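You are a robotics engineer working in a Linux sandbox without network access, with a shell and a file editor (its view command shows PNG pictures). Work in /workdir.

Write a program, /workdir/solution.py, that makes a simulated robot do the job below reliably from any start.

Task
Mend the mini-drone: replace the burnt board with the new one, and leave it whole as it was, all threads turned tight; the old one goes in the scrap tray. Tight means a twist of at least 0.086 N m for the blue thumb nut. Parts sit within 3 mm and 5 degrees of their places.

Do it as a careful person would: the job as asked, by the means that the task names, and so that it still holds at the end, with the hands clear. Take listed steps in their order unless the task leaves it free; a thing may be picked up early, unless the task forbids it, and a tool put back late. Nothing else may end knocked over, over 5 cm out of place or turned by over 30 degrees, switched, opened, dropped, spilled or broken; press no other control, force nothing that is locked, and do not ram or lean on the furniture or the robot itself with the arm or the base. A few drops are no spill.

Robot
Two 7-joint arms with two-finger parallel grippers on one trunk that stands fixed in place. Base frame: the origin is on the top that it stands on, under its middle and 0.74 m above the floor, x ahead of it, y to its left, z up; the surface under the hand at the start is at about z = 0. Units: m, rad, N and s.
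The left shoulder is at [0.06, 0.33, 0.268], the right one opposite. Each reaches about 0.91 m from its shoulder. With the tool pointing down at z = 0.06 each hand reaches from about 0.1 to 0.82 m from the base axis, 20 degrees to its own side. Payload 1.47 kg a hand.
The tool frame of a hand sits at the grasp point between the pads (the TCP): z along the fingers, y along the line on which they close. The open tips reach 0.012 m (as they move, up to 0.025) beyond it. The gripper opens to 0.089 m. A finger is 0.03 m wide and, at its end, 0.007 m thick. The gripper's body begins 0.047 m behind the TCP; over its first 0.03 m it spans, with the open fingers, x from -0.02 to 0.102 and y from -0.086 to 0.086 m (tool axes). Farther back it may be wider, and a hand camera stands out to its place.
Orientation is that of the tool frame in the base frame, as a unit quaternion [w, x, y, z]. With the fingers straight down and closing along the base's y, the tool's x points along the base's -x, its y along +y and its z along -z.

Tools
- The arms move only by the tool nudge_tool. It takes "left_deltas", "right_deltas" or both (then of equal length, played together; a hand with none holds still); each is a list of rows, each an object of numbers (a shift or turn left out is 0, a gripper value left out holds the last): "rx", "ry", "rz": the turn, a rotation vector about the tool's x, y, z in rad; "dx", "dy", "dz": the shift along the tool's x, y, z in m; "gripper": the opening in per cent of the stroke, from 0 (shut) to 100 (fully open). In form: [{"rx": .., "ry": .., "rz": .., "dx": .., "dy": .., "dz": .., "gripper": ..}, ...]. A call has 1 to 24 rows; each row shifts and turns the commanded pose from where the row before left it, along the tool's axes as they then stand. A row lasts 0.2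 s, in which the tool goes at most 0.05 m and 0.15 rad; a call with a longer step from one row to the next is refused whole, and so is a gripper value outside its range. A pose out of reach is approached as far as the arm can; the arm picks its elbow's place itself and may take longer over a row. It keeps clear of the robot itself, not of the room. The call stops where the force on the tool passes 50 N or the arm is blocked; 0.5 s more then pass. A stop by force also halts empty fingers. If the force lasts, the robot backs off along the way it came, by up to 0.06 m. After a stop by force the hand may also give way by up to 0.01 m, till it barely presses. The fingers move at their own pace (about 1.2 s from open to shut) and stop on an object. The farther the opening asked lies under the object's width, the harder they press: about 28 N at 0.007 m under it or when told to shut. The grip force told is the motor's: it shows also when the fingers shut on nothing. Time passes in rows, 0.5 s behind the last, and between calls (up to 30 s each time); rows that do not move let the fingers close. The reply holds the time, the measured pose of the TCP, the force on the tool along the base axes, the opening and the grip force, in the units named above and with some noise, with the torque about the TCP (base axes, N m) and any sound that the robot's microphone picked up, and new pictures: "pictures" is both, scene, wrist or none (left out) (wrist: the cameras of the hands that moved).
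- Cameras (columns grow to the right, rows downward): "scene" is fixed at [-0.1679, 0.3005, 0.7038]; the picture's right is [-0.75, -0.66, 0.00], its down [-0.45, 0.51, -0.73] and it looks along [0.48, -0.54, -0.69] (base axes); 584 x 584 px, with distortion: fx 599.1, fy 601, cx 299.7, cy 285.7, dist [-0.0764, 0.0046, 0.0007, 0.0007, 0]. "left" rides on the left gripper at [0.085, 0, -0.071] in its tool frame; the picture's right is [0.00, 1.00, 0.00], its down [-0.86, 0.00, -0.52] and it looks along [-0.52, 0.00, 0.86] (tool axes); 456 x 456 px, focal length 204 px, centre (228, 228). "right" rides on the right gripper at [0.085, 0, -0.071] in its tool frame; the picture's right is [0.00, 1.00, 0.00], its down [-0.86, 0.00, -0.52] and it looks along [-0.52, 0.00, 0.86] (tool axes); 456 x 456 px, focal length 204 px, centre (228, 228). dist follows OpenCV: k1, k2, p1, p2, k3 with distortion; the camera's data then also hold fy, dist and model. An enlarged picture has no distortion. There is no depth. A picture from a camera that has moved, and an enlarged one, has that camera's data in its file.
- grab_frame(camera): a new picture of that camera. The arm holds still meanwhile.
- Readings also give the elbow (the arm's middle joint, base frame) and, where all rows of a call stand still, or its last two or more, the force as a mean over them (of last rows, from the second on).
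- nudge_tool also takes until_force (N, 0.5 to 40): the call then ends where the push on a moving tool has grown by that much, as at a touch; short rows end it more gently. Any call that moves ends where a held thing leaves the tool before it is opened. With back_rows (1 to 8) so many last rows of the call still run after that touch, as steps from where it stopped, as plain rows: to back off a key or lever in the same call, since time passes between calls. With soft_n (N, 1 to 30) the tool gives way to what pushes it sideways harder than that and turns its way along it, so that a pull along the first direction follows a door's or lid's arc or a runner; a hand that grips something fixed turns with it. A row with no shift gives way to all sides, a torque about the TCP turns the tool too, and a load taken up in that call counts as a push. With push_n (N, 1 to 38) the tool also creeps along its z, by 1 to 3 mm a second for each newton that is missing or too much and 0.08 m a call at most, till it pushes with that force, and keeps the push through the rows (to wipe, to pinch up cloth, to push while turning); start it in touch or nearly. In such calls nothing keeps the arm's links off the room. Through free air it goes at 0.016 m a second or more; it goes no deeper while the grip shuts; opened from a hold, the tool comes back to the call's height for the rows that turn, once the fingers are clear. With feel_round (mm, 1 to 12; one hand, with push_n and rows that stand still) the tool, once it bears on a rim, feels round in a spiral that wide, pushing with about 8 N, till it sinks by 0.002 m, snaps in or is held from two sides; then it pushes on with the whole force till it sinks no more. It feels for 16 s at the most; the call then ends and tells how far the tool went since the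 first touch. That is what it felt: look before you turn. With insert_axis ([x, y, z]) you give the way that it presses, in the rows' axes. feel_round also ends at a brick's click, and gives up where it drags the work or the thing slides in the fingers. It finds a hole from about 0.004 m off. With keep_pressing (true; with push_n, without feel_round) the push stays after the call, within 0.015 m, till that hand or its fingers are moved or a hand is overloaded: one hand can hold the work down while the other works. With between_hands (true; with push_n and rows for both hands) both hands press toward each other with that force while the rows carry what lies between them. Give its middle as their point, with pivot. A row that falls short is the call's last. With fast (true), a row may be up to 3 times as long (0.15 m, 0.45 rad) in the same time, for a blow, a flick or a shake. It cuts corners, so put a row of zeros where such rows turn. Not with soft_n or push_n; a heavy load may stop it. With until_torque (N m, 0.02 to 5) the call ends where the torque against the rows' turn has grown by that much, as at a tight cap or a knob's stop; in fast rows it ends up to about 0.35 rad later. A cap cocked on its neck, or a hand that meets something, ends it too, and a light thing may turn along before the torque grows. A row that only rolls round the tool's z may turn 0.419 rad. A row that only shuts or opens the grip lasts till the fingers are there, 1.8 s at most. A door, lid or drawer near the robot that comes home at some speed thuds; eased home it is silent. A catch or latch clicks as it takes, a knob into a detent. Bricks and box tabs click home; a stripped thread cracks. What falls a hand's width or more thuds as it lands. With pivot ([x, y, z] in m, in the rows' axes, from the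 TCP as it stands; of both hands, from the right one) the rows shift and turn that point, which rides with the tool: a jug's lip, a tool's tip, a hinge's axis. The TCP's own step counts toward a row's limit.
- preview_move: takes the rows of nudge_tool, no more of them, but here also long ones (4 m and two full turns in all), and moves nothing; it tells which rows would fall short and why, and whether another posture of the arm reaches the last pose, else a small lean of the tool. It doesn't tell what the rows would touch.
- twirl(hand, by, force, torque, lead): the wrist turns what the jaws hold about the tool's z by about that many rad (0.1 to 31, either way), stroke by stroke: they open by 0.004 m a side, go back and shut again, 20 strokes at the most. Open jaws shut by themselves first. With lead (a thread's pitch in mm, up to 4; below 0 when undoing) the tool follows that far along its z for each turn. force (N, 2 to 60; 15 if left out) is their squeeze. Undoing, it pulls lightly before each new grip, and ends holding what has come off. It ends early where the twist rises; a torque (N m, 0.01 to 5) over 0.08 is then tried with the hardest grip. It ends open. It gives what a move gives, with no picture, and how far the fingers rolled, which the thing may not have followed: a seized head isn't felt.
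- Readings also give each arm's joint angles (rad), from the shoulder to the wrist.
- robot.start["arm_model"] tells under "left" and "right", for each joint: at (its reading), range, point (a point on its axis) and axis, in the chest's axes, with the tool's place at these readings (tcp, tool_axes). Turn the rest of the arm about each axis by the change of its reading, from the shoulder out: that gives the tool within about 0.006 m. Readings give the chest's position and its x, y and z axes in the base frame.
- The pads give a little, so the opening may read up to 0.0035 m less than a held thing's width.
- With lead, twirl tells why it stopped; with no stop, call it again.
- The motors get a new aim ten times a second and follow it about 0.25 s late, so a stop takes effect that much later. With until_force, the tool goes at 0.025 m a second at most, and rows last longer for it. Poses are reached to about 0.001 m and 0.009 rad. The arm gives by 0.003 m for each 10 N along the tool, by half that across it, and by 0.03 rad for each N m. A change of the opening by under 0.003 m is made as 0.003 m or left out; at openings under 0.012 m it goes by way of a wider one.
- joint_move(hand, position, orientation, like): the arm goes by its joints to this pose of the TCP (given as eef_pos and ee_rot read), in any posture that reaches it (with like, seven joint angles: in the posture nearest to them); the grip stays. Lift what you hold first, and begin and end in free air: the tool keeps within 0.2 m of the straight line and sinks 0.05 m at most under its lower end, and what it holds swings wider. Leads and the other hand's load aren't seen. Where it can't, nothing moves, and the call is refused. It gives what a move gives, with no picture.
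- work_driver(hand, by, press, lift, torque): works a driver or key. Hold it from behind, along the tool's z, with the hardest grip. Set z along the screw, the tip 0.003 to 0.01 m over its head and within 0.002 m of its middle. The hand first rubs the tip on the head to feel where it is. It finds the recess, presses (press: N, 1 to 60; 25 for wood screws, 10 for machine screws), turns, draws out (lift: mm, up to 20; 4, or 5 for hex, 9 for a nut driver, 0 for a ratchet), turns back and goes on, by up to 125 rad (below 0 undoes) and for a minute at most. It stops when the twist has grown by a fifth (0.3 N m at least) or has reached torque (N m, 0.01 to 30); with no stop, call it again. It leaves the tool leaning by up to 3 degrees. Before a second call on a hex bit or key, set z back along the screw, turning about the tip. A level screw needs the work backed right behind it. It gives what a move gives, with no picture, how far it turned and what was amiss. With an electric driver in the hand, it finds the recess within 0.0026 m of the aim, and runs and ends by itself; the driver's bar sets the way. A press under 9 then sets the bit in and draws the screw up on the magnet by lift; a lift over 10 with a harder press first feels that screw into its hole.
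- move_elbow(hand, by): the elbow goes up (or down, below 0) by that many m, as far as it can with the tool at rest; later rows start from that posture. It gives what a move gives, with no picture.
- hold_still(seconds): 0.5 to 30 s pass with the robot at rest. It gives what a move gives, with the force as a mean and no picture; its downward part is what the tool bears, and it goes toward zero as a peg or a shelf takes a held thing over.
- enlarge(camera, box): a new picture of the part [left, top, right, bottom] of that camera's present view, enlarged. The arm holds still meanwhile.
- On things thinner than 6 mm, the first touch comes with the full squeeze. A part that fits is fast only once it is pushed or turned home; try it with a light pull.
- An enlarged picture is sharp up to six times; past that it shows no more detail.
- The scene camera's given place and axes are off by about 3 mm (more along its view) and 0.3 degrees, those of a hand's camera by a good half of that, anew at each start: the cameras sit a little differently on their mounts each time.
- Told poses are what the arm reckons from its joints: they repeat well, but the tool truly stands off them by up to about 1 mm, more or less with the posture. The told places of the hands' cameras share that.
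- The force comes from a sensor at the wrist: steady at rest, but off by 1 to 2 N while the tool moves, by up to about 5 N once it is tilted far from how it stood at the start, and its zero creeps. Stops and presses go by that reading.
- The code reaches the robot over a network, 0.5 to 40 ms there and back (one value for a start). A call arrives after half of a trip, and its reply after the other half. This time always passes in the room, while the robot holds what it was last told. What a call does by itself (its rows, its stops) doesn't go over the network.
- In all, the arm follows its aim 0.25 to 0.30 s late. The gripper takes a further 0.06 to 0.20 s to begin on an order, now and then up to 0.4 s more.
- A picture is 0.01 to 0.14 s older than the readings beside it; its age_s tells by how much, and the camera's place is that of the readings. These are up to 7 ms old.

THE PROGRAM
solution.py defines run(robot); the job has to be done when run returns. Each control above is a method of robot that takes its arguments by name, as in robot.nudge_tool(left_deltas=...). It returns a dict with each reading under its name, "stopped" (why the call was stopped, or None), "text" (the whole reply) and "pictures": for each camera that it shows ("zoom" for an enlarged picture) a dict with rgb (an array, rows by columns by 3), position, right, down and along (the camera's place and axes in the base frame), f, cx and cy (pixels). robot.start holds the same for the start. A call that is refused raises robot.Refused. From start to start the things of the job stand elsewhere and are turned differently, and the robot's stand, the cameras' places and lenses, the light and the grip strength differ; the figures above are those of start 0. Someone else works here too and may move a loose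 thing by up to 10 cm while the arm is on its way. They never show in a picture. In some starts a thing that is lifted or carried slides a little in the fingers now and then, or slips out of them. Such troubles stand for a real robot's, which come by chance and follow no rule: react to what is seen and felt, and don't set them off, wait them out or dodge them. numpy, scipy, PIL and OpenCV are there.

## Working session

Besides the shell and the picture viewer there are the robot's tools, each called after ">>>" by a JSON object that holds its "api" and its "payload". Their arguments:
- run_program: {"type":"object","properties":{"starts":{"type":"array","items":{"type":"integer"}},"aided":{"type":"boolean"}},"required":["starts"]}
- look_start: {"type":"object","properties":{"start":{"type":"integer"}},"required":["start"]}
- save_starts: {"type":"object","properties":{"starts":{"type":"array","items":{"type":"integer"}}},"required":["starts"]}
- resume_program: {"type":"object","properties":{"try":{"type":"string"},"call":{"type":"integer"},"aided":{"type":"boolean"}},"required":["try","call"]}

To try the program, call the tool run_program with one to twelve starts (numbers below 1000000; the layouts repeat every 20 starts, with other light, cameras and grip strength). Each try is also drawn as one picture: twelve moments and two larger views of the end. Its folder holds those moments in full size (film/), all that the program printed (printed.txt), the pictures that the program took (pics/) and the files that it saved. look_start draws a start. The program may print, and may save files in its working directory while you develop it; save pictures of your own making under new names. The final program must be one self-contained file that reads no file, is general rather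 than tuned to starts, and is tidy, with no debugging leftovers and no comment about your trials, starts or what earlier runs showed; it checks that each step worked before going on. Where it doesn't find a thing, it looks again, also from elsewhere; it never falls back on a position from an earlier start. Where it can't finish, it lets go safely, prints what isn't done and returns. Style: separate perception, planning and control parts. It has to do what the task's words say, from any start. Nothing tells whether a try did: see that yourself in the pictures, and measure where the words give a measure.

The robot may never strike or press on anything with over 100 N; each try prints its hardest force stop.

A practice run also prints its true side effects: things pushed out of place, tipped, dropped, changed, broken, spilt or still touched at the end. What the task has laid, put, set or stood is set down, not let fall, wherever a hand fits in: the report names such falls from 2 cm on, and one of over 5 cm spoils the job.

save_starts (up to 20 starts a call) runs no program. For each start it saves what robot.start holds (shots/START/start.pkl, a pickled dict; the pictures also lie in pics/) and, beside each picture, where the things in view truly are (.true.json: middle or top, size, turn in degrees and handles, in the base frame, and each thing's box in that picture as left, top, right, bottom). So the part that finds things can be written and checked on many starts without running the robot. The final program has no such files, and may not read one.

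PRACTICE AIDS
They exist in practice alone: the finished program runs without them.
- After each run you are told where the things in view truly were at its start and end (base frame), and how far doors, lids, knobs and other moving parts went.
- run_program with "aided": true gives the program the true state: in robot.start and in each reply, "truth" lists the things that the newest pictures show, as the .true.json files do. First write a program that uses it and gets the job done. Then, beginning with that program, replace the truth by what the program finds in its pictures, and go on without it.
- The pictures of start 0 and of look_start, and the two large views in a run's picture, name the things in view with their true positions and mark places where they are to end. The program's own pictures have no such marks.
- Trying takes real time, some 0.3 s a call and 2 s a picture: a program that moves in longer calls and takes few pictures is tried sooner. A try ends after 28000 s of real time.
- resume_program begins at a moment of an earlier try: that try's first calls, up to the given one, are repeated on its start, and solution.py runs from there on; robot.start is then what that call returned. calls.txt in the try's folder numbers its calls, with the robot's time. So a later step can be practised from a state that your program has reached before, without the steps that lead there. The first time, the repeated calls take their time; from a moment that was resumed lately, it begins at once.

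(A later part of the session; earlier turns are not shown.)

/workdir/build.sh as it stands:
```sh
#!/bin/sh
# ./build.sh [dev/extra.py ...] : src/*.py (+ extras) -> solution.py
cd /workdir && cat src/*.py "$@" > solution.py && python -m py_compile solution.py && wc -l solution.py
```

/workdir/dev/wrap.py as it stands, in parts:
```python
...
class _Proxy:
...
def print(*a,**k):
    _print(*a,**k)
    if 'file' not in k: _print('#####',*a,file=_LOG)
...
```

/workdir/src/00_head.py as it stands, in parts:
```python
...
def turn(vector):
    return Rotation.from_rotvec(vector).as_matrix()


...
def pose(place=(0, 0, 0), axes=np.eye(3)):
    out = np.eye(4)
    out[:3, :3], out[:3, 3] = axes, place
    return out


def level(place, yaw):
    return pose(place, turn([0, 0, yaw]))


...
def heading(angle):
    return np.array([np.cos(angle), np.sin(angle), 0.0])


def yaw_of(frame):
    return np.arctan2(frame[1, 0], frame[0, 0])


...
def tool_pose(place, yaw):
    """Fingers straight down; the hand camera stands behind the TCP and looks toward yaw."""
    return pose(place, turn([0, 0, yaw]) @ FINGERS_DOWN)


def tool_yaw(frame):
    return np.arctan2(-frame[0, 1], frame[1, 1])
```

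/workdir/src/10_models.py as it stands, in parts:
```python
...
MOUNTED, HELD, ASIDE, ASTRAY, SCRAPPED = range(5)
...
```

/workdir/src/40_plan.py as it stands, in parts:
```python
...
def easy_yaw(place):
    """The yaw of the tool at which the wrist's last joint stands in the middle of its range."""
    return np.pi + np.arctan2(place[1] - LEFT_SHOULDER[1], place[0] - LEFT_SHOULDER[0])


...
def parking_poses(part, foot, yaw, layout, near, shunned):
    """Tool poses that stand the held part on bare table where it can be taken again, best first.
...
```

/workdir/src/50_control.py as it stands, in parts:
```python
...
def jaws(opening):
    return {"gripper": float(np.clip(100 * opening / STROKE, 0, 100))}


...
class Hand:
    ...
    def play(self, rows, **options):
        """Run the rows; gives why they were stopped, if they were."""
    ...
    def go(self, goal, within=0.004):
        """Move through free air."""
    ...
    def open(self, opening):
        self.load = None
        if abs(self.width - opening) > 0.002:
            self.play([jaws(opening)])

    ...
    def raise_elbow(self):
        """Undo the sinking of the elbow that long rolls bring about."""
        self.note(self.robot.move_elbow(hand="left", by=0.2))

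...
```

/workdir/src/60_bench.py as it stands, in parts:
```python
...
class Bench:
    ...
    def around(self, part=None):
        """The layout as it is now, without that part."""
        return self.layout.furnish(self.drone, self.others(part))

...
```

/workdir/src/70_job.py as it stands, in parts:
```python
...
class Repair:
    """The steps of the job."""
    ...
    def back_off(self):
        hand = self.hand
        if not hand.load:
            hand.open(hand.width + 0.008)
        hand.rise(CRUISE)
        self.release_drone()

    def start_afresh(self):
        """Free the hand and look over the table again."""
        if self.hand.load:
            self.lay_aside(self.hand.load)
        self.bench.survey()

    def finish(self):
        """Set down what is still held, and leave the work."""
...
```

View /workdir/view/a.png

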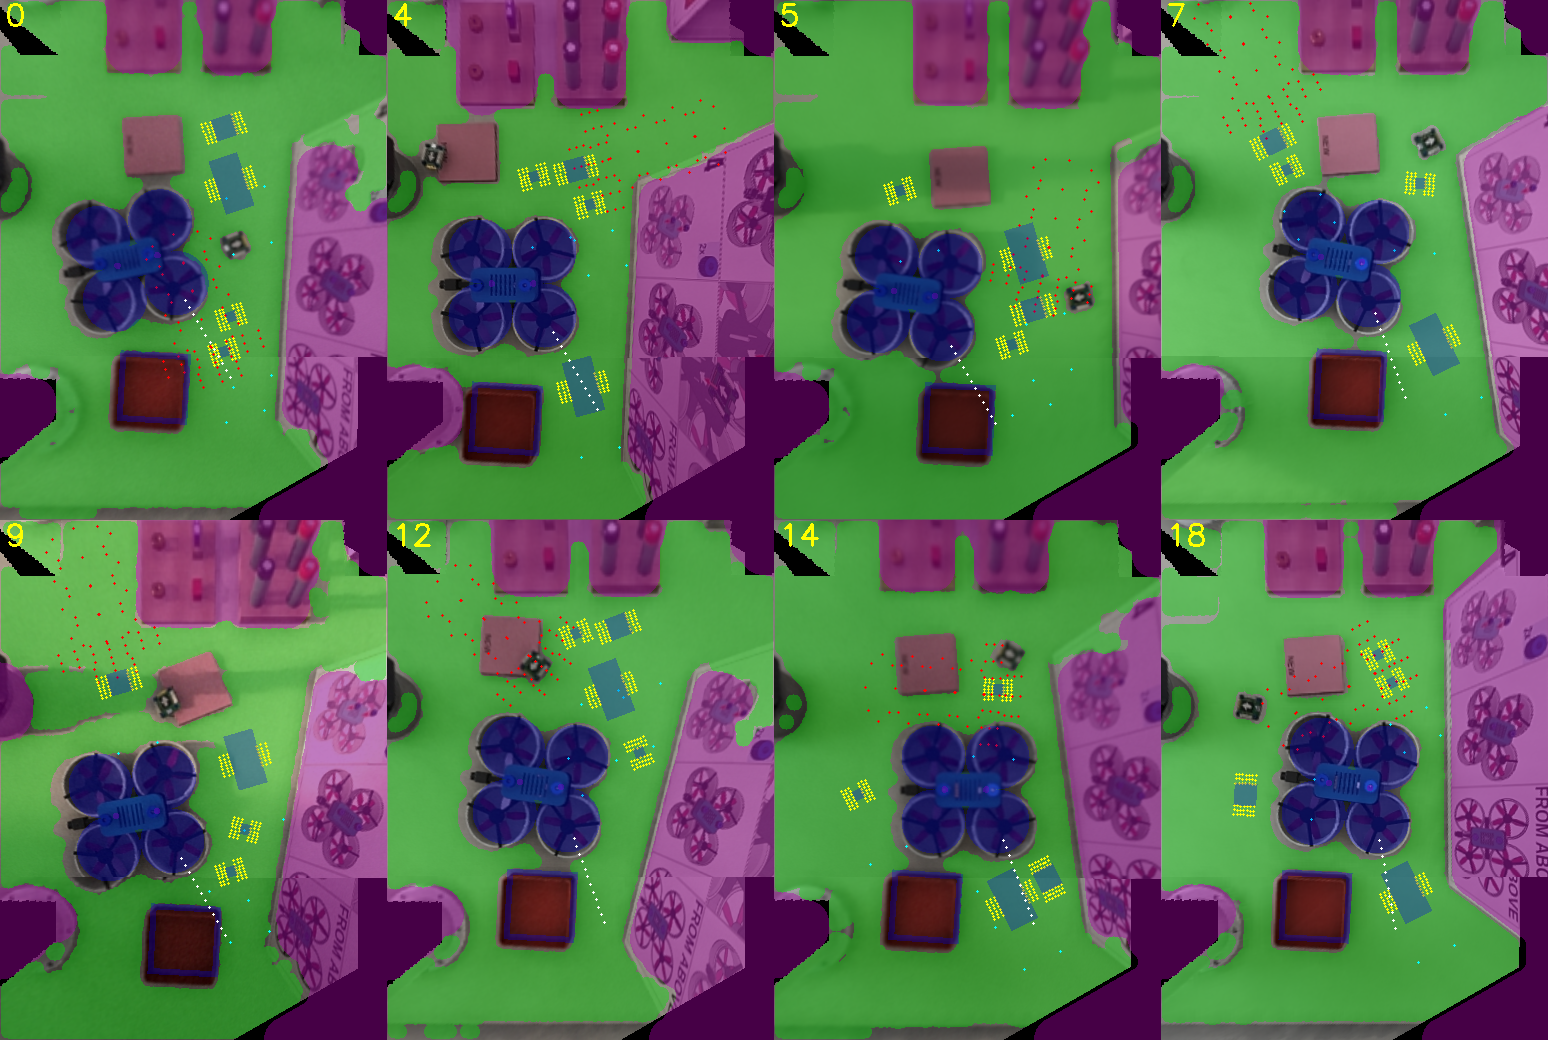

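>>> {"api": "run_program", "payload": {"starts": [4,9,12,14,0,1,2,3,10,16,17,18], "aided": true}}

```text
start 4: the program ran to its end; ended at 878 s after 556 calls; force stops 0; side effects: none; picture: runs/021_start4/film.png
truly, at the start (base frame, m): ducted frame middle [0.188, -0.147, 0.03], turned -90.0 degrees; new board middle [0.074, 0.039, 0.011], turned -17.0 degrees; drone canopy middle [0.189, -0.147, 0.043], turned -90.0 degrees; blue thumb nut middle [0.158, -0.147, 0.059], turned -90.0 degrees; blue thumb nut middle [0.22, -0.147, 0.059], turned -90.0 degrees; burnt board middle [0.189, -0.147, 0.038], turned -90.0 degrees; scrap tray top [0.18, -0.35, 0.004], turned -93.0 degrees; mini-drone leaflet middle [0.461, -0.208, 0.133], turned -93.0 degrees; lithium cell middle [0.331, 0.143, 0.041], turned -90.0 degrees; lithium cell middle [0.279, 0.143, 0.041], turned -90.0 degrees; lithium cell middle [0.331, 0.195, 0.041], turned -90.0 degrees; scrap tray middle [0.18, -0.35, 0.011], turned -93.0 degrees; lithium cell middle [0.279, 0.195, 0.041], turned -90.0 degrees; cell stand middle [0.305, 0.195, 0.009], turned -90.0 degrees; spares pad middle [0.121, 0.048, 0.004], turned -89.0 degrees; red socket cap middle [0.193, 0.16, 0.014], turned -90.0 degrees
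truly, at the end (base frame, m): ducted frame middle [0.187, -0.147, 0.03], turned -87.0 degrees; new board middle [0.189, -0.147, 0.038], turned -87.0 degrees; drone canopy middle [0.188, -0.147, 0.043], turned -87.0 degrees; blue thumb nut middle [0.157, -0.148, 0.059], turned 81.0 degrees; blue thumb nut middle [0.219, -0.145, 0.059], turned 125.0 degrees; burnt board middle [0.2, -0.351, 0.009], turned -93.0 degrees; scrap tray top [0.18, -0.35, 0.004], turned -93.0 degrees; mini-drone leaflet middle [0.461, -0.208, 0.133], turned -93.0 degrees; scrap tray middle [0.18, -0.35, 0.011], turned -93.0 degrees; spares pad middle [0.121, 0.048, 0.004], turned -89.0 degrees; lithium cell middle [0.279, 0.143, 0.041], turned -90.0 degrees; red socket cap middle [0.193, 0.16, 0.014], turned -90.0 degrees; brass thumb nut middle [0.137, 0.16, 0.012], turned 90.0 degrees; small parts board middle [0.165, 0.195, 0.01], turned -90.0 degrees; cell stand middle [0.305, 0.195, 0.009], turned -90.0 degrees; brass thumb nut middle [0.137, 0.23, 0.012], turned 90.0 degrees
done: look over the table
done: take off the first nut
done: take off the second nut
done: take off the canopy
done: scrap the burnt board
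done: put on the new board
done: put on the canopy
done: put on the first nut
done: put on the second nut
done: tighten the first nut
done: tighten the second nut
done: inspect the drone
calls 556 wall 2101

start 9: the program ran to its end; ended at 813 s after 515 calls; force stops 0; side effects: none; picture: runs/021_start9/film.png
truly, at the start (base frame, m): ducted frame middle [0.207, -0.162, 0.03], turned -80.0 degrees; new board middle [0.249, -0.001, 0.011], turned -155.0 degrees; drone canopy middle [0.208, -0.162, 0.043], turned -80.0 degrees; blue thumb nut middle [0.177, -0.167, 0.059], turned -80.0 degrees; blue thumb nut middle [0.238, -0.157, 0.059], turned -80.0 degrees; burnt board middle [0.208, -0.162, 0.038], turned -80.0 degrees; scrap tray top [0.28, -0.35, 0.004], turned -93.0 degrees; mini-drone leaflet middle [0.531, -0.173, 0.133], turned -99.0 degrees; lithium cell middle [0.431, 0.143, 0.041], turned -90.0 degrees; lithium cell middle [0.379, 0.143, 0.041], turned -90.0 degrees; spares pad middle [0.29, 0.023, 0.004], turned -68.0 degrees; lithium cell middle [0.431, 0.195, 0.041], turned -90.0 degrees; lithium cell middle [0.379, 0.195, 0.041], turned -90.0 degrees; cell stand middle [0.405, 0.195, 0.009], turned -90.0 degrees; red socket cap middle [0.293, 0.16, 0.014], turned -90.0 degrees; scrap tray middle [0.28, -0.35, 0.011], turned -93.0 degrees
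truly, at the end (base frame, m): ducted frame middle [0.206, -0.163, 0.03], turned -75.0 degrees; new board middle [0.207, -0.163, 0.038], turned -75.0 degrees; drone canopy middle [0.207, -0.163, 0.043], turned -75.0 degrees; blue thumb nut middle [0.177, -0.171, 0.059], turned 139.0 degrees; blue thumb nut middle [0.237, -0.155, 0.059], turned 106.0 degrees; burnt board middle [0.281, -0.331, 0.009], turned 177.0 degrees; scrap tray top [0.28, -0.35, 0.004], turned -93.0 degrees; spares pad middle [0.29, 0.023, 0.004], turned -68.0 degrees; scrap tray middle [0.28, -0.35, 0.011], turned -93.0 degrees; mini-drone leaflet middle [0.531, -0.173, 0.133], turned -99.0 degrees; brass thumb nut middle [0.237, 0.16, 0.012], turned 90.0 degrees; lithium cell middle [0.379, 0.143, 0.041], turned -90.0 degrees; red socket cap middle [0.293, 0.16, 0.014], turned -90.0 degrees; lithium cell middle [0.431, 0.143, 0.041], turned -90.0 degrees; small parts board middle [0.265, 0.195, 0.01], turned -90.0 degrees; lithium cell middle [0.379, 0.195, 0.041], turned -90.0 degrees
done: look over the table
done: take off the first nut
done: take off the second nut
done: take off the canopy
done: scrap the burnt board
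done: put on the new board
done: put on the canopy
done: put on the first nut
done: put on the second nut
done: tighten the first nut
done: tighten the second nut
done: inspect the drone
calls 515 wall 2017

start 12: the program ran to its end; ended at 814 s after 496 calls; force stops 0; side effects: none; picture: runs/021_start12/film.png
truly, at the start (base frame, m): ducted frame middle [0.229, -0.12, 0.03], turned -98.0 degrees; new board middle [0.223, 0.056, 0.013], turned -39.0 degrees; drone canopy middle [0.23, -0.12, 0.043], turned -98.0 degrees; blue thumb nut middle [0.199, -0.116, 0.059], turned -98.0 degrees; blue thumb nut middle [0.261, -0.125, 0.059], turned -98.0 degrees; burnt board middle [0.23, -0.12, 0.038], turned -98.0 degrees; scrap tray top [0.23, -0.3, 0.004], turned -93.0 degrees; mini-drone leaflet middle [0.501, -0.173, 0.133], turned -104.0 degrees; scrap tray middle [0.23, -0.3, 0.011], turned -93.0 degrees; lithium cell middle [0.381, 0.193, 0.041], turned -90.0 degrees; lithium cell middle [0.329, 0.193, 0.041], turned -90.0 degrees; lithium cell middle [0.381, 0.245, 0.041], turned -90.0 degrees; lithium cell middle [0.329, 0.245, 0.041], turned -90.0 degrees; spares pad middle [0.185, 0.088, 0.004], turned -93.0 degrees; cell stand middle [0.355, 0.245, 0.009], turned -90.0 degrees; red socket cap middle [0.243, 0.21, 0.014], turned -90.0 degrees
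truly, at the end (base frame, m): ducted frame middle [0.229, -0.12, 0.03], turned -96.0 degrees; new board middle [0.23, -0.121, 0.038], turned -96.0 degrees; drone canopy middle [0.23, -0.12, 0.043], turned -96.0 degrees; blue thumb nut middle [0.2, -0.117, 0.059], turned 78.0 degrees; blue thumb nut middle [0.261, -0.124, 0.059], turned -79.0 degrees; burnt board middle [0.231, -0.3, 0.009], turned -93.0 degrees; scrap tray top [0.23, -0.3, 0.004], turned -93.0 degrees; scrap tray middle [0.23, -0.3, 0.011], turned -93.0 degrees; mini-drone leaflet middle [0.501, -0.173, 0.133], turned -104.0 degrees; spares pad middle [0.185, 0.088, 0.004], turned -93.0 degrees; lithium cell middle [0.329, 0.193, 0.041], turned -90.0 degrees; lithium cell middle [0.381, 0.193, 0.041], turned -90.0 degrees; red socket cap middle [0.243, 0.21, 0.014], turned -90.0 degrees; brass thumb nut middle [0.187, 0.21, 0.012], turned 90.0 degrees; lithium cell middle [0.329, 0.245, 0.041], turned -90.0 degrees; lithium cell middle [0.381, 0.245, 0.041], turned -90.0 degrees
done: look over the table
done: take off the first nut
done: take off the second nut
done: take off the canopy
done: scrap the burnt board
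done: put on the new board
done: put on the canopy
done: put on the first nut
done: put on the second nut
done: tighten the first nut
done: tighten the second nut
done: inspect the drone
calls 496 wall 2039

start 14: the program ran to its end; ended at 778 s after 494 calls; force stops 0; side effects: none; picture: runs/021_start14/film.png
truly, at the start (base frame, m): ducted frame middle [0.29, -0.127, 0.03], turned -90.0 degrees; new board middle [0.352, 0.073, 0.005], turned -121.0 degrees; drone canopy middle [0.291, -0.127, 0.043], turned -90.0 degrees; blue thumb nut middle [0.26, -0.127, 0.059], turned -90.0 degrees; blue thumb nut middle [0.322, -0.127, 0.059], turned -90.0 degrees; burnt board middle [0.291, -0.127, 0.038], turned -90.0 degrees; scrap tray top [0.23, -0.3, 0.004], turned -93.0 degrees; mini-drone leaflet middle [0.538, -0.121, 0.133], turned -82.0 degrees; scrap tray middle [0.23, -0.3, 0.011], turned -93.0 degrees; lithium cell middle [0.381, 0.193, 0.041], turned -90.0 degrees; lithium cell middle [0.329, 0.193, 0.041], turned -90.0 degrees; lithium cell middle [0.381, 0.245, 0.041], turned -90.0 degrees; spares pad middle [0.23, 0.06, 0.004], turned -86.0 degrees; lithium cell middle [0.329, 0.245, 0.041], turned -90.0 degrees; cell stand middle [0.355, 0.245, 0.009], turned -90.0 degrees; lithium cell middle [0.381, 0.297, 0.041], turned -90.0 degrees
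truly, at the end (base frame, m): ducted frame middle [0.288, -0.129, 0.03], turned -86.0 degrees; new board middle [0.289, -0.129, 0.038], turned -86.0 degrees; drone canopy middle [0.29, -0.129, 0.043], turned -86.0 degrees; blue thumb nut middle [0.259, -0.131, 0.059], turned 83.0 degrees; blue thumb nut middle [0.32, -0.127, 0.059], turned -43.0 degrees; burnt board middle [0.228, -0.3, 0.009], turned -93.0 degrees; scrap tray top [0.23, -0.3, 0.004], turned -93.0 degrees; mini-drone leaflet middle [0.538, -0.121, 0.133], turned -82.0 degrees; scrap tray middle [0.23, -0.3, 0.011], turned -93.0 degrees; spares pad middle [0.23, 0.06, 0.004], turned -86.0 degrees; lithium cell middle [0.329, 0.193, 0.041], turned -90.0 degrees; lithium cell middle [0.381, 0.193, 0.041], turned -90.0 degrees; red socket cap middle [0.243, 0.21, 0.014], turned -90.0 degrees; lithium cell middle [0.329, 0.245, 0.041], turned -90.0 degrees; brass thumb nut middle [0.187, 0.21, 0.012], turned 90.0 degrees; lithium cell middle [0.381, 0.245, 0.041], turned -90.0 degrees
done: look over the table
done: take off the first nut
done: take off the second nut
done: take off the canopy
done: scrap the burnt board
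done: put on the new board
done: put on the canopy
done: put on the first nut
done: put on the second nut
done: tighten the first nut
done: tighten the second nut
done: inspect the drone
calls 494 wall 1893

start 0: the program ran to its end; ended at 856 s after 540 calls; force stops 0; side effects: none; picture: runs/021_start0/film.png
truly, at the start (base frame, m): ducted frame middle [0.204, -0.113, 0.03], turned -78.0 degrees; new board middle [0.353, -0.087, 0.005], turned 112.0 degrees; drone canopy middle [0.205, -0.113, 0.043], turned -78.0 degrees; blue thumb nut middle [0.174, -0.119, 0.059], turned -78.0 degrees; blue thumb nut middle [0.235, -0.106, 0.059], turned -78.0 degrees; burnt board middle [0.205, -0.113, 0.038], turned -78.0 degrees; scrap tray top [0.23, -0.3, 0.004], turned -93.0 degrees; scrap tray middle [0.23, -0.3, 0.011], turned -93.0 degrees; mini-drone leaflet middle [0.525, -0.149, 0.133], turned -94.0 degrees; lithium cell middle [0.381, 0.193, 0.041], turned -90.0 degrees; lithium cell middle [0.329, 0.193, 0.041], turned -90.0 degrees; lithium cell middle [0.381, 0.245, 0.041], turned -90.0 degrees; spares pad middle [0.23, 0.06, 0.004], turned -86.0 degrees; lithium cell middle [0.329, 0.245, 0.041], turned -90.0 degrees; cell stand middle [0.355, 0.245, 0.009], turned -90.0 degrees; lithium cell middle [0.381, 0.297, 0.041], turned -90.0 degrees
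truly, at the end (base frame, m): ducted frame middle [0.205, -0.11, 0.03], turned -75.0 degrees; new board middle [0.206, -0.11, 0.038], turned -75.0 degrees; drone canopy middle [0.206, -0.11, 0.043], turned -75.0 degrees; blue thumb nut middle [0.176, -0.118, 0.059], turned 70.0 degrees; blue thumb nut middle [0.236, -0.102, 0.059], turned 75.0 degrees; burnt board middle [0.23, -0.3, 0.009], turned -93.0 degrees; scrap tray top [0.23, -0.3, 0.004], turned -93.0 degrees; spares pad middle [0.23, 0.06, 0.004], turned -86.0 degrees; scrap tray middle [0.23, -0.3, 0.011], turned -93.0 degrees; mini-drone leaflet middle [0.525, -0.149, 0.133], turned -94.0 degrees; lithium cell middle [0.329, 0.193, 0.041], turned -90.0 degrees; red socket cap middle [0.243, 0.21, 0.014], turned -90.0 degrees; lithium cell middle [0.381, 0.193, 0.041], turned -90.0 degrees; brass thumb nut middle [0.187, 0.21, 0.012], turned 90.0 degrees; lithium cell middle [0.329, 0.245, 0.041], turned -90.0 degrees; small parts board middle [0.215, 0.245, 0.01], turned -90.0 degrees
done: look over the table
done: take off the first nut
done: take off the second nut
done: take off the canopy
done: scrap the burnt board
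put on the new board: the new board slipped out of the fingers
done: put on the new board
done: put on the canopy
done: put on the first nut
done: put on the second nut
done: tighten the first nut
done: tighten the second nut
done: inspect the drone
calls 540 wall 2063

start 1: the program ran to its end; ended at 853 s after 526 calls; force stops 0; side effects: none; picture: runs/021_start1/film.png
truly, at the start (base frame, m): ducted frame middle [0.184, -0.179, 0.03], turned -92.0 degrees; new board middle [0.264, 0.024, 0.01], turned 142.0 degrees; drone canopy middle [0.185, -0.179, 0.043], turned -92.0 degrees; blue thumb nut middle [0.154, -0.177, 0.059], turned -92.0 degrees; blue thumb nut middle [0.216, -0.18, 0.059], turned -92.0 degrees; burnt board middle [0.185, -0.179, 0.038], turned -92.0 degrees; scrap tray top [0.23, -0.35, 0.004], turned -93.0 degrees; mini-drone leaflet middle [0.543, -0.163, 0.133], turned -89.0 degrees; spares pad middle [0.312, -0.004, 0.004], turned -108.0 degrees; scrap tray middle [0.23, -0.35, 0.011], turned -93.0 degrees; lithium cell middle [0.381, 0.143, 0.041], turned -90.0 degrees; lithium cell middle [0.329, 0.143, 0.041], turned -90.0 degrees; lithium cell middle [0.381, 0.195, 0.041], turned -90.0 degrees; lithium cell middle [0.329, 0.195, 0.041], turned -90.0 degrees; red socket cap middle [0.243, 0.16, 0.014], turned -90.0 degrees; cell stand middle [0.355, 0.195, 0.009], turned -90.0 degrees
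truly, at the end (base frame, m): ducted frame middle [0.185, -0.18, 0.03], turned -89.0 degrees; new board middle [0.186, -0.18, 0.038], turned -89.0 degrees; drone canopy middle [0.186, -0.18, 0.043], turned -89.0 degrees; blue thumb nut middle [0.155, -0.181, 0.059], turned 107.0 degrees; blue thumb nut middle [0.217, -0.18, 0.059], turned 75.0 degrees; burnt board middle [0.231, -0.35, 0.009], turned 87.0 degrees; scrap tray top [0.23, -0.35, 0.004], turned -93.0 degrees; scrap tray middle [0.23, -0.35, 0.011], turned -93.0 degrees; spares pad middle [0.312, -0.004, 0.004], turned -108.0 degrees; mini-drone leaflet middle [0.543, -0.163, 0.133], turned -89.0 degrees; lithium cell middle [0.329, 0.143, 0.041], turned -90.0 degrees; red socket cap middle [0.243, 0.16, 0.014], turned -90.0 degrees; brass thumb nut middle [0.187, 0.16, 0.012], turned 90.0 degrees; lithium cell middle [0.381, 0.143, 0.041], turned -90.0 degrees; lithium cell middle [0.329, 0.195, 0.041], turned -90.0 degrees; small parts board middle [0.215, 0.195, 0.01], turned -90.0 degrees
done: look over the table
done: take off the first nut
done: take off the second nut
done: take off the canopy
done: scrap the burnt board
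done: put on the new board
done: put on the canopy
done: put on the first nut
done: put on the second nut
done: tighten the first nut
done: tighten the second nut
done: inspect the drone
calls 526 wall 2122

start 2: the program ran to its end; ended at 836 s after 527 calls; force stops 0; side effects: none; picture: runs/021_start2/film.png
truly, at the start (base frame, m): ducted frame middle [0.352, -0.105, 0.03], turned -82.0 degrees; new board middle [0.176, -0.166, 0.005], turned 26.0 degrees; drone canopy middle [0.353, -0.105, 0.043], turned -82.0 degrees; blue thumb nut middle [0.322, -0.109, 0.059], turned -82.0 degrees; blue thumb nut middle [0.384, -0.1, 0.059], turned -82.0 degrees; burnt board middle [0.353, -0.105, 0.038], turned -82.0 degrees; scrap tray top [0.23, -0.3, 0.004], turned -93.0 degrees; mini-drone leaflet middle [0.569, -0.115, 0.133], turned -90.0 degrees; lithium cell middle [0.381, 0.193, 0.041], turned -90.0 degrees; lithium cell middle [0.329, 0.193, 0.041], turned -90.0 degrees; lithium cell middle [0.381, 0.245, 0.041], turned -90.0 degrees; lithium cell middle [0.329, 0.245, 0.041], turned -90.0 degrees; cell stand middle [0.355, 0.245, 0.009], turned -90.0 degrees; spares pad middle [0.23, 0.06, 0.004], turned -86.0 degrees; lithium cell middle [0.381, 0.297, 0.041], turned -90.0 degrees; lithium cell middle [0.329, 0.297, 0.041], turned -90.0 degrees
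truly, at the end (base frame, m): ducted frame middle [0.352, -0.104, 0.03], turned -80.0 degrees; new board middle [0.354, -0.104, 0.038], turned -80.0 degrees; drone canopy middle [0.353, -0.104, 0.043], turned -80.0 degrees; blue thumb nut middle [0.323, -0.11, 0.059], turned 132.0 degrees; blue thumb nut middle [0.384, -0.099, 0.059], turned 82.0 degrees; burnt board middle [0.228, -0.3, 0.009], turned -93.0 degrees; scrap tray top [0.23, -0.3, 0.004], turned -93.0 degrees; mini-drone leaflet middle [0.569, -0.115, 0.133], turned -90.0 degrees; spares pad middle [0.23, 0.06, 0.004], turned -86.0 degrees; scrap tray middle [0.23, -0.3, 0.011], turned -93.0 degrees; lithium cell middle [0.381, 0.193, 0.041], turned -90.0 degrees; lithium cell middle [0.329, 0.193, 0.041], turned -90.0 degrees; lithium cell middle [0.381, 0.245, 0.041], turned -90.0 degrees; lithium cell middle [0.329, 0.245, 0.041], turned -90.0 degrees; red socket cap middle [0.243, 0.21, 0.014], turned -90.0 degrees; cell stand middle [0.355, 0.245, 0.009], turned -90.0 degrees
done: look over the table
take off the first nut: the first nut slipped out of the fingers
done: take off the first nut
done: take off the second nut
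done: take off the canopy
done: scrap the burnt board
done: put on the new board
done: put on the canopy
done: put on the first nut
done: put on the second nut
done: tighten the first nut
done: tighten the second nut
done: inspect the drone
calls 527 wall 2069

start 3: the program ran to its end; ended at 846 s after 526 calls; force stops 0; side effects: none; picture: runs/021_start3/film.png
truly, at the start (base frame, m): ducted frame middle [0.237, -0.117, 0.03], turned -91.0 degrees; drone canopy middle [0.238, -0.117, 0.043], turned -91.0 degrees; blue thumb nut middle [0.207, -0.117, 0.059], turned -91.0 degrees; blue thumb nut middle [0.269, -0.118, 0.059], turned -91.0 degrees; burnt board middle [0.238, -0.117, 0.038], turned -91.0 degrees; scrap tray top [0.23, -0.3, 0.004], turned -93.0 degrees; mini-drone leaflet middle [0.509, -0.219, 0.133], turned -77.0 degrees; scrap tray middle [0.23, -0.3, 0.011], turned -93.0 degrees; lithium cell middle [0.381, 0.193, 0.041], turned -90.0 degrees; lithium cell middle [0.329, 0.193, 0.041], turned -90.0 degrees; lithium cell middle [0.381, 0.245, 0.041], turned -90.0 degrees; spares pad middle [0.217, 0.087, 0.004], turned -102.0 degrees; lithium cell middle [0.329, 0.245, 0.041], turned -90.0 degrees; cell stand middle [0.355, 0.245, 0.009], turned -90.0 degrees
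truly, at the end (base frame, m): ducted frame middle [0.238, -0.118, 0.03], turned -88.0 degrees; new board middle [0.239, -0.118, 0.038], turned -87.0 degrees; drone canopy middle [0.239, -0.118, 0.043], turned -88.0 degrees; blue thumb nut middle [0.208, -0.119, 0.059], turned 91.0 degrees; blue thumb nut middle [0.27, -0.116, 0.059], turned -82.0 degrees; burnt board middle [0.229, -0.3, 0.009], turned -93.0 degrees; scrap tray top [0.23, -0.3, 0.004], turned -93.0 degrees; scrap tray middle [0.23, -0.3, 0.011], turned -93.0 degrees; mini-drone leaflet middle [0.509, -0.219, 0.133], turned -77.0 degrees; spares pad middle [0.217, 0.087, 0.004], turned -102.0 degrees; lithium cell middle [0.329, 0.193, 0.041], turned -90.0 degrees; lithium cell middle [0.381, 0.193, 0.041], turned -90.0 degrees; red socket cap middle [0.243, 0.21, 0.014], turned -90.0 degrees; brass thumb nut middle [0.187, 0.21, 0.012], turned 90.0 degrees; lithium cell middle [0.329, 0.245, 0.041], turned -90.0 degrees; lithium cell middle [0.381, 0.245, 0.041], turned -90.0 degrees
done: look over the table
done: take off the first nut
done: take off the second nut
done: take off the canopy
done: scrap the burnt board
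done: put on the new board
done: put on the canopy
done: put on the first nut
done: put on the second nut
done: tighten the first nut
done: tighten the second nut
done: inspect the drone
calls 526 wall 1990

start 10: the program ran to its end; ended at 857 s after 545 calls; force stops 0; side effects: none; picture: runs/021_start10/film.png
truly, at the start (base frame, m): ducted frame middle [0.244, -0.125, 0.03], turned -84.0 degrees; new board middle [0.104, 0.06, 0.005], turned 97.0 degrees; drone canopy middle [0.245, -0.125, 0.043], turned -84.0 degrees; blue thumb nut middle [0.214, -0.128, 0.059], turned -84.0 degrees; blue thumb nut middle [0.276, -0.121, 0.059], turned -84.0 degrees; burnt board middle [0.245, -0.125, 0.038], turned -84.0 degrees; scrap tray top [0.23, -0.3, 0.004], turned -93.0 degrees; mini-drone leaflet middle [0.541, -0.186, 0.133], turned -87.0 degrees; spares pad middle [0.23, 0.06, 0.004], turned -86.0 degrees; lithium cell middle [0.381, 0.193, 0.041], turned -90.0 degrees; scrap tray middle [0.23, -0.3, 0.011], turned -93.0 degrees; lithium cell middle [0.329, 0.193, 0.041], turned -90.0 degrees; lithium cell middle [0.381, 0.245, 0.041], turned -90.0 degrees; lithium cell middle [0.329, 0.245, 0.041], turned -90.0 degrees; red socket cap middle [0.243, 0.21, 0.014], turned -90.0 degrees; cell stand middle [0.355, 0.245, 0.009], turned -90.0 degrees
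truly, at the end (base frame, m): ducted frame middle [0.242, -0.121, 0.03], turned -79.0 degrees; new board middle [0.244, -0.121, 0.038], turned -79.0 degrees; drone canopy middle [0.243, -0.121, 0.043], turned -79.0 degrees; blue thumb nut middle [0.213, -0.126, 0.059], turned 107.0 degrees; blue thumb nut middle [0.274, -0.115, 0.059], turned -164.0 degrees; burnt board middle [0.229, -0.3, 0.009], turned -93.0 degrees; scrap tray top [0.23, -0.3, 0.004], turned -93.0 degrees; spares pad middle [0.23, 0.06, 0.004], turned -86.0 degrees; scrap tray middle [0.23, -0.3, 0.011], turned -93.0 degrees; mini-drone leaflet middle [0.541, -0.186, 0.133], turned -87.0 degrees; lithium cell middle [0.329, 0.193, 0.041], turned -90.0 degrees; lithium cell middle [0.381, 0.193, 0.041], turned -90.0 degrees; red socket cap middle [0.243, 0.21, 0.014], turned -90.0 degrees; brass thumb nut middle [0.187, 0.21, 0.012], turned 90.0 degrees; lithium cell middle [0.329, 0.245, 0.041], turned -90.0 degrees; lithium cell middle [0.381, 0.245, 0.041], turned -90.0 degrees
done: look over the table
done: take off the first nut
done: take off the second nut
done: take off the canopy
done: scrap the burnt board
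done: put on the new board
done: put on the canopy
done: put on the first nut
done: put on the second nut
done: tighten the first nut
done: tighten the second nut
done: inspect the drone
calls 545 wall 2087

start 16: the program ran to its end; ended at 797 s after 500 calls; force stops 0; side effects: none; picture: runs/021_start16/film.png
truly, at the start (base frame, m): ducted frame middle [0.241, -0.118, 0.03], turned -86.0 degrees; new board middle [0.378, -0.039, 0.005], turned -99.0 degrees; drone canopy middle [0.242, -0.118, 0.043], turned -86.0 degrees; blue thumb nut middle [0.211, -0.12, 0.059], turned -86.0 degrees; blue thumb nut middle [0.273, -0.116, 0.059], turned -86.0 degrees; burnt board middle [0.242, -0.118, 0.038], turned -86.0 degrees; scrap tray top [0.23, -0.3, 0.004], turned -93.0 degrees; mini-drone leaflet middle [0.527, -0.13, 0.133], turned -89.0 degrees; lithium cell middle [0.381, 0.193, 0.041], turned -90.0 degrees; scrap tray middle [0.23, -0.3, 0.011], turned -93.0 degrees; lithium cell middle [0.329, 0.193, 0.041], turned -90.0 degrees; lithium cell middle [0.381, 0.245, 0.041], turned -90.0 degrees; lithium cell middle [0.329, 0.245, 0.041], turned -90.0 degrees; spares pad middle [0.23, 0.06, 0.004], turned -86.0 degrees; cell stand middle [0.355, 0.245, 0.009], turned -90.0 degrees; lithium cell middle [0.381, 0.297, 0.041], turned -90.0 degrees
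truly, at the end (base frame, m): ducted frame middle [0.238, -0.118, 0.03], turned -84.0 degrees; new board middle [0.24, -0.118, 0.038], turned -84.0 degrees; drone canopy middle [0.239, -0.118, 0.043], turned -84.0 degrees; blue thumb nut middle [0.208, -0.121, 0.059], turned 99.0 degrees; blue thumb nut middle [0.27, -0.115, 0.059], turned 127.0 degrees; burnt board middle [0.229, -0.301, 0.009], turned -93.0 degrees; scrap tray top [0.23, -0.3, 0.004], turned -93.0 degrees; spares pad middle [0.23, 0.06, 0.004], turned -86.0 degrees; scrap tray middle [0.23, -0.3, 0.011], turned -93.0 degrees; mini-drone leaflet middle [0.527, -0.13, 0.133], turned -89.0 degrees; lithium cell middle [0.329, 0.193, 0.041], turned -90.0 degrees; lithium cell middle [0.381, 0.193, 0.041], turned -90.0 degrees; red socket cap middle [0.243, 0.21, 0.014], turned -90.0 degrees; brass thumb nut middle [0.187, 0.21, 0.012], turned 90.0 degrees; lithium cell middle [0.329, 0.245, 0.041], turned -90.0 degrees; lithium cell middle [0.381, 0.245, 0.041], turned -90.0 degrees
done: look over the table
done: take off the first nut
done: take off the second nut
done: take off the canopy
done: scrap the burnt board
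done: put on the new board
done: put on the canopy
done: put on the first nut
done: put on the second nut
done: tighten the first nut
done: tighten the second nut
done: inspect the drone
calls 500 wall 1962

start 17: the program ran to its end; ended at 806 s after 494 calls; force stops 0; side effects: none; picture: runs/021_start17/film.png
truly, at the start (base frame, m): ducted frame middle [0.189, -0.127, 0.03], turned -86.0 degrees; new board middle [0.161, 0.077, 0.005], turned -124.0 degrees; drone canopy middle [0.19, -0.127, 0.043], turned -86.0 degrees; blue thumb nut middle [0.159, -0.129, 0.059], turned -86.0 degrees; blue thumb nut middle [0.221, -0.125, 0.059], turned -86.0 degrees; burnt board middle [0.19, -0.127, 0.038], turned -86.0 degrees; scrap tray top [0.28, -0.3, 0.004], turned -93.0 degrees; scrap tray middle [0.28, -0.3, 0.011], turned -93.0 degrees; mini-drone leaflet middle [0.582, -0.128, 0.133], turned -93.0 degrees; spares pad middle [0.28, 0.06, 0.004], turned -86.0 degrees; lithium cell middle [0.379, 0.193, 0.041], turned -90.0 degrees; lithium cell middle [0.431, 0.193, 0.041], turned -90.0 degrees; lithium cell middle [0.379, 0.245, 0.041], turned -90.0 degrees; lithium cell middle [0.431, 0.245, 0.041], turned -90.0 degrees; red socket cap middle [0.293, 0.21, 0.014], turned -90.0 degrees
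truly, at the end (base frame, m): ducted frame middle [0.19, -0.127, 0.03], turned -84.0 degrees; new board middle [0.191, -0.127, 0.038], turned -84.0 degrees; drone canopy middle [0.191, -0.127, 0.043], turned -84.0 degrees; blue thumb nut middle [0.16, -0.13, 0.059], turned 88.0 degrees; blue thumb nut middle [0.221, -0.124, 0.059], turned 106.0 degrees; burnt board middle [0.28, -0.3, 0.009], turned 177.0 degrees; scrap tray top [0.28, -0.3, 0.004], turned -93.0 degrees; scrap tray middle [0.28, -0.3, 0.011], turned -93.0 degrees; spares pad middle [0.28, 0.06, 0.004], turned -86.0 degrees; mini-drone leaflet middle [0.582, -0.128, 0.133], turned -93.0 degrees; brass thumb nut middle [0.237, 0.21, 0.012], turned 90.0 degrees; lithium cell middle [0.379, 0.193, 0.041], turned -90.0 degrees; red socket cap middle [0.293, 0.21, 0.014], turned -90.0 degrees; lithium cell middle [0.431, 0.193, 0.041], turned -90.0 degrees; small parts board middle [0.265, 0.245, 0.01], turned -90.0 degrees; lithium cell middle [0.379, 0.245, 0.041], turned -90.0 degrees
done: look over the table
done: take off the first nut
done: take off the second nut
done: take off the canopy
done: scrap the burnt board
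done: put on the new board
done: put on the canopy
done: put on the first nut
done: put on the second nut
done: tighten the first nut
done: tighten the second nut
done: inspect the drone
calls 494 wall 2049

start 18: the program ran to its end; ended at 838 s after 532 calls; force stops 0; side effects: none; picture: runs/021_start18/film.png
truly, at the start (base frame, m): ducted frame middle [0.281, -0.118, 0.03], turned -97.0 degrees; new board middle [0.133, -0.002, 0.005], turned -102.0 degrees; drone canopy middle [0.282, -0.119, 0.043], turned -97.0 degrees; blue thumb nut middle [0.251, -0.115, 0.059], turned -97.0 degrees; blue thumb nut middle [0.312, -0.123, 0.059], turned -97.0 degrees; burnt board middle [0.282, -0.119, 0.038], turned -97.0 degrees; scrap tray top [0.23, -0.3, 0.004], turned -93.0 degrees; scrap tray middle [0.23, -0.3, 0.011], turned -93.0 degrees; mini-drone leaflet middle [0.525, -0.055, 0.133], turned -90.0 degrees; lithium cell middle [0.381, 0.193, 0.041], turned -90.0 degrees; lithium cell middle [0.329, 0.193, 0.041], turned -90.0 degrees; lithium cell middle [0.381, 0.245, 0.041], turned -90.0 degrees; spares pad middle [0.23, 0.06, 0.004], turned -86.0 degrees; lithium cell middle [0.329, 0.245, 0.041], turned -90.0 degrees; cell stand middle [0.355, 0.245, 0.009], turned -90.0 degrees; lithium cell middle [0.381, 0.297, 0.041], turned -90.0 degrees
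truly, at the end (base frame, m): ducted frame middle [0.285, -0.118, 0.03], turned -95.0 degrees; new board middle [0.286, -0.118, 0.038], turned -95.0 degrees; drone canopy middle [0.286, -0.118, 0.043], turned -95.0 degrees; blue thumb nut middle [0.255, -0.116, 0.059], turned 100.0 degrees; blue thumb nut middle [0.317, -0.121, 0.059], turned 81.0 degrees; burnt board middle [0.23, -0.3, 0.009], turned -93.0 degrees; scrap tray top [0.23, -0.3, 0.004], turned -93.0 degrees; mini-drone leaflet middle [0.525, -0.055, 0.133], turned -90.0 degrees; scrap tray middle [0.23, -0.3, 0.011], turned -93.0 degrees; spares pad middle [0.23, 0.06, 0.004], turned -86.0 degrees; lithium cell middle [0.329, 0.193, 0.041], turned -90.0 degrees; lithium cell middle [0.381, 0.193, 0.041], turned -90.0 degrees; red socket cap middle [0.243, 0.21, 0.014], turned -90.0 degrees; lithium cell middle [0.329, 0.245, 0.041], turned -90.0 degrees; brass thumb nut middle [0.187, 0.21, 0.012], turned 90.0 degrees; lithium cell middle [0.381, 0.245, 0.041], turned -90.0 degrees
done: look over the table
done: take off the first nut
done: take off the second nut
done: take off the canopy
done: scrap the burnt board
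done: put on the new board
done: put on the canopy
done: put on the first nut
done: put on the second nut
done: tighten the first nut
done: tighten the second nut
done: inspect the drone
calls 532 wall 2068
```

```bash
cd /workdir; grep -il "crack" runs/02[01]*/log.txt | head; grep -h -o "sound[^|]*" runs/021*/log.txt | sort | uniq -c | cut -c1-150 | head; for f in runs/01[6-9]*/log.txt runs/02*/log.txt; do grep -B1 "slipped out" $f | grep -v '^--' | sed "s|^|$(dirname $f | cut -d/ -f2) |" | cut -c1-130; done | head -40; grep -h "twirl" runs/021_start{0,4}/log.txt | cut -c1-420 | head -4
```

```text
016_start7 140 nudge 15   t=260.6 [0.3984, -0.2266, 0.0719] q7 2.101 w 0.0 F [-0.06, 0.33, -0.06] T [-0.07, -0.05, -0.01] stopped 
016_start7 ##### take off the second nut: the second nut slipped out of the fingers
020_start8 159 nudge 7  {'until_force': 6} t=280.0 [0.3354, 0.0459, 0.045] q7 0.688 w 0.0 F [0.3, 0.6, 0.0] T [-0.09, 0.06, -0.01]
020_start8 ##### take off the canopy: the canopy slipped out of the fingers
021_start0 224 nudge 11   t=364.8 [0.2055, -0.109, 0.1423] q7 1.525 w 0.0 F [0.2, -0.4, 0.1] T [0.05, 0.02, 0.0] stopped in row 4 
021_start0 ##### put on the new board: the new board slipped out of the fingers
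021_start2 74 nudge 17   t=130.2 [0.4089, 0.0471, 0.0728] q7 2.211 E [0.1368, 0.2581, 0.5462] w 0.0 F [0.65, 0.19, -0.15] T [-0.05
021_start2 ##### take off the first nut: the first nut slipped out of the fingers
421 twirl 0  {'hand': 'left', 'by': 1.0, 'force': 60, 'torque': 0.15, 'lead': 0.7} t=670.9 [0.1751, -0.1191, 0.0805] q7 1.67 E [-0.0629, 0.1821, 0.4949] w 0.0248 F [-0.18, -0.41, -0.04] T [0.05, -0.03, 0.0] fingers rolled: 0.454 | strokes: 2 | stopped: the twist at the wrist rose to the torque asked for [0.2844, -0.1804, 0.0607] [-1.6, -0.7, 9.6]
513 twirl 0  {'hand': 'left', 'by': 1.0, 'force': 60, 'torque': 0.15, 'lead': 0.7} t=825.1 [0.2358, -0.1021, 0.0807] q7 -1.201 E [0.0521, 0.2041, 0.5379] w 0.0248 F [-0.1, -0.34, -0.13] T [0.03, -0.05, -0.01] fingers rolled: 0.454 | strokes: 2 | stopped: the twist at the wrist rose to the torque asked for [0.2849, -0.1802, 0.0605] [-1.6, -0.1, 9.7]
437 twirl 0  {'hand': 'left', 'by': 1.0, 'force': 60, 'torque': 0.15, 'lead': 0.7} t=697.2 [0.158, -0.1485, 0.0805] q7 1.97 E [0.075, 0.2, 0.536] w 0.0248 F [-0.2, 0.03, -0.17] T [-0.01, -0.04, -0.01] fingers rolled: 0.279 | strokes: 2 | stopped: the twist at the wrist rose to the torque asked for [0.2605, -0.2284, 0.058] [-0.2, -0.8, 10.4]
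529 twirl 0  {'hand': 'left', 'by': 1.0, 'force': 60, 'torque': 0.15, 'lead': 0.7} t=847.7 [0.2194, -0.1452, 0.0805] q7 -0.979 E [0.1189, 0.203, 0.5308] w 0.0248 F [-0.26, -0.18, 0.46] T [0.02, -0.04, 0.0] fingers rolled: 0.035 | strokes: 2 | stopped: the twist at the wrist rose to the torque asked for [0.2604, -0.2285, 0.058] [-0.6, -0.7, 10.3]
```

View /workdir/runs/021_start0/film.png

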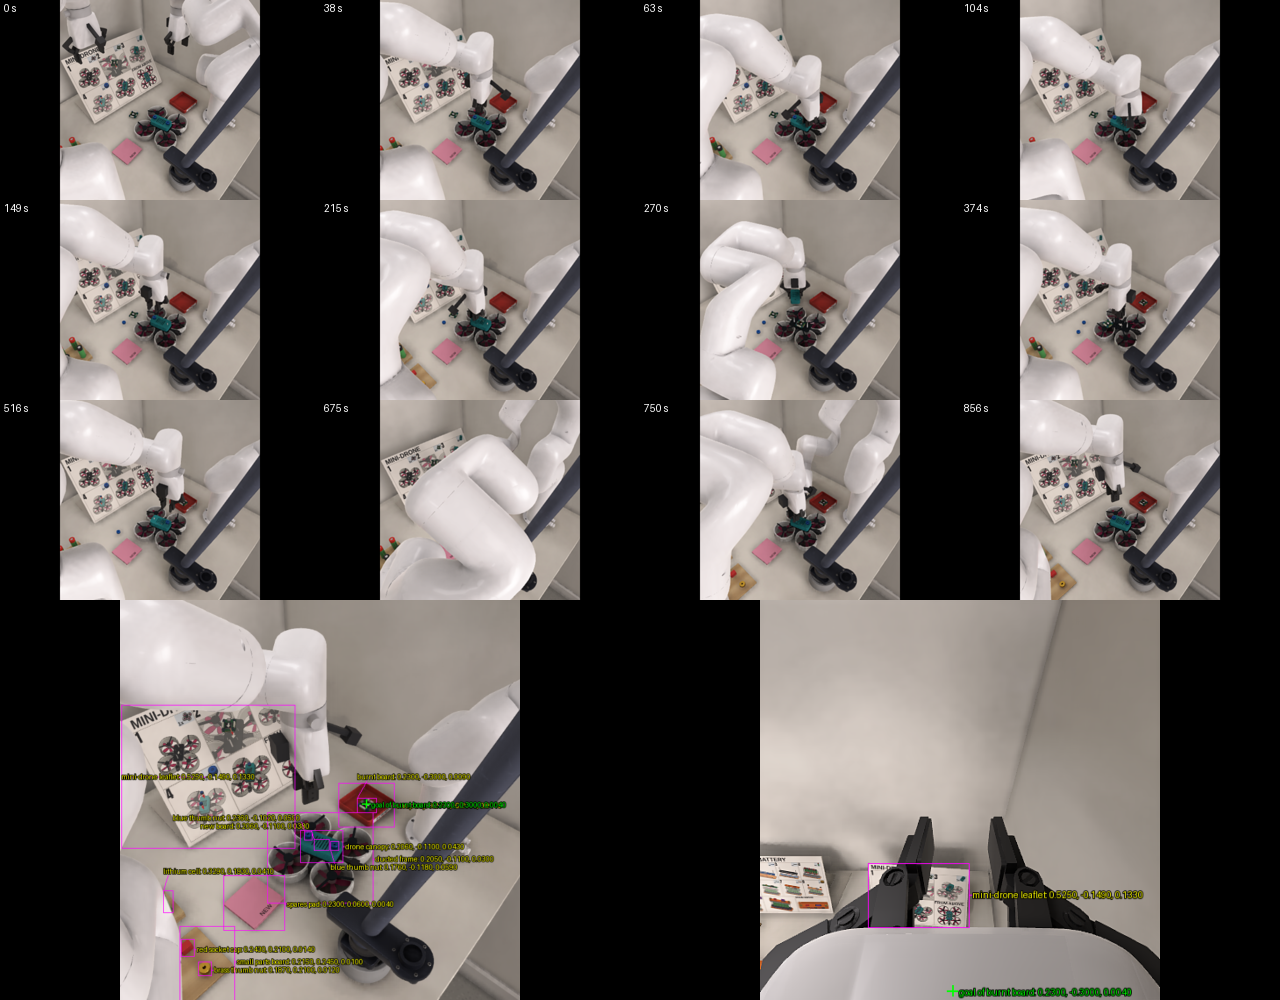

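```bash
cd /workdir && cat > dev/x7.py <<'EOF'

MODE='nut'
def run(robot):
    rng=np.random.default_rng(int(abs(robot.start['pictures']['scene']['position'][0])*1e7))
    robot=_Proxy(robot); repair=Repair(robot); hand,bench=repair.hand,repair.bench
    def attempt(name,action,*parts,most=5):
        for k in range(most):
            try:
                if k: repair.back_off()
                hand.raise_elbow()
                if k and k%2==0: repair.start_afresh()
                action(*parts); print('done',name,_N[0]); return True
            except (Trouble,robot.Refused) as t: print(name,t,_N[0])
        return False
    def truth(name):
        r=robot.grab_frame(camera='left')
        return [(np.round(np.array(t['centre'])*1e3).tolist(),t['yaw'],t['tilt']) for t in r['truth'] if t['name']==name]
    attempt('look',repair.look_over)
    part={'nut':bench.nuts[0],'board':bench.new_board,'canopy':bench.canopy}[MODE]
    if MODE=='canopy':
        for n in bench.nuts: attempt('nut',repair.take_off,n)
    if not attempt('take',repair.take_square,part): return
    for trial in range(3):
        D=bench.drone[:3,3]
        if MODE=='nut':
            ps=parking_poses(part,hand.grip,tool_yaw(hand.pose),bench.around(part),D[:2],[]); T=ps[rng.integers(len(ps)//6)]
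        else:
            T=tool_pose(D+rng.uniform(0,0.1)*heading(rng.uniform(-2,2)),easy_yaw(D)+rng.uniform(-1,1))
        T=T.copy(); T[2,3]=rng.choice([0.08,0.11,0.135]) if MODE=='nut' else 0.135
        hand.go(T@pose(axes=turn([rng.uniform(-.3,.3),rng.uniform(-.5,.5),0])) if MODE=='nut' else T)
        yaw=yaw_of(hand.pose@hand.grip)
        hand.open(hand.width+0.006); hand.play([{}]*5); hand.play([jaws(0)])
        part.state,part.pose=ASTRAY,level([*hand.pose[:2,3],0],yaw)
        repair.back_off()
        print('DROP',(T[:3,3]*1e3).round(),truth({'nut':'blue thumb nut','board':'new board','canopy':'drone canopy'}[MODE]),_N[0])
        if not attempt('recover',repair.take_square,part): break
        print('HELD',truth({'nut':'blue thumb nut','board':'new board','canopy':'drone canopy'}[MODE]))
    repair.finish()
EOF
./build.sh dev/wrap.py dev/x7.py
```

```text
1902 solution.py
```

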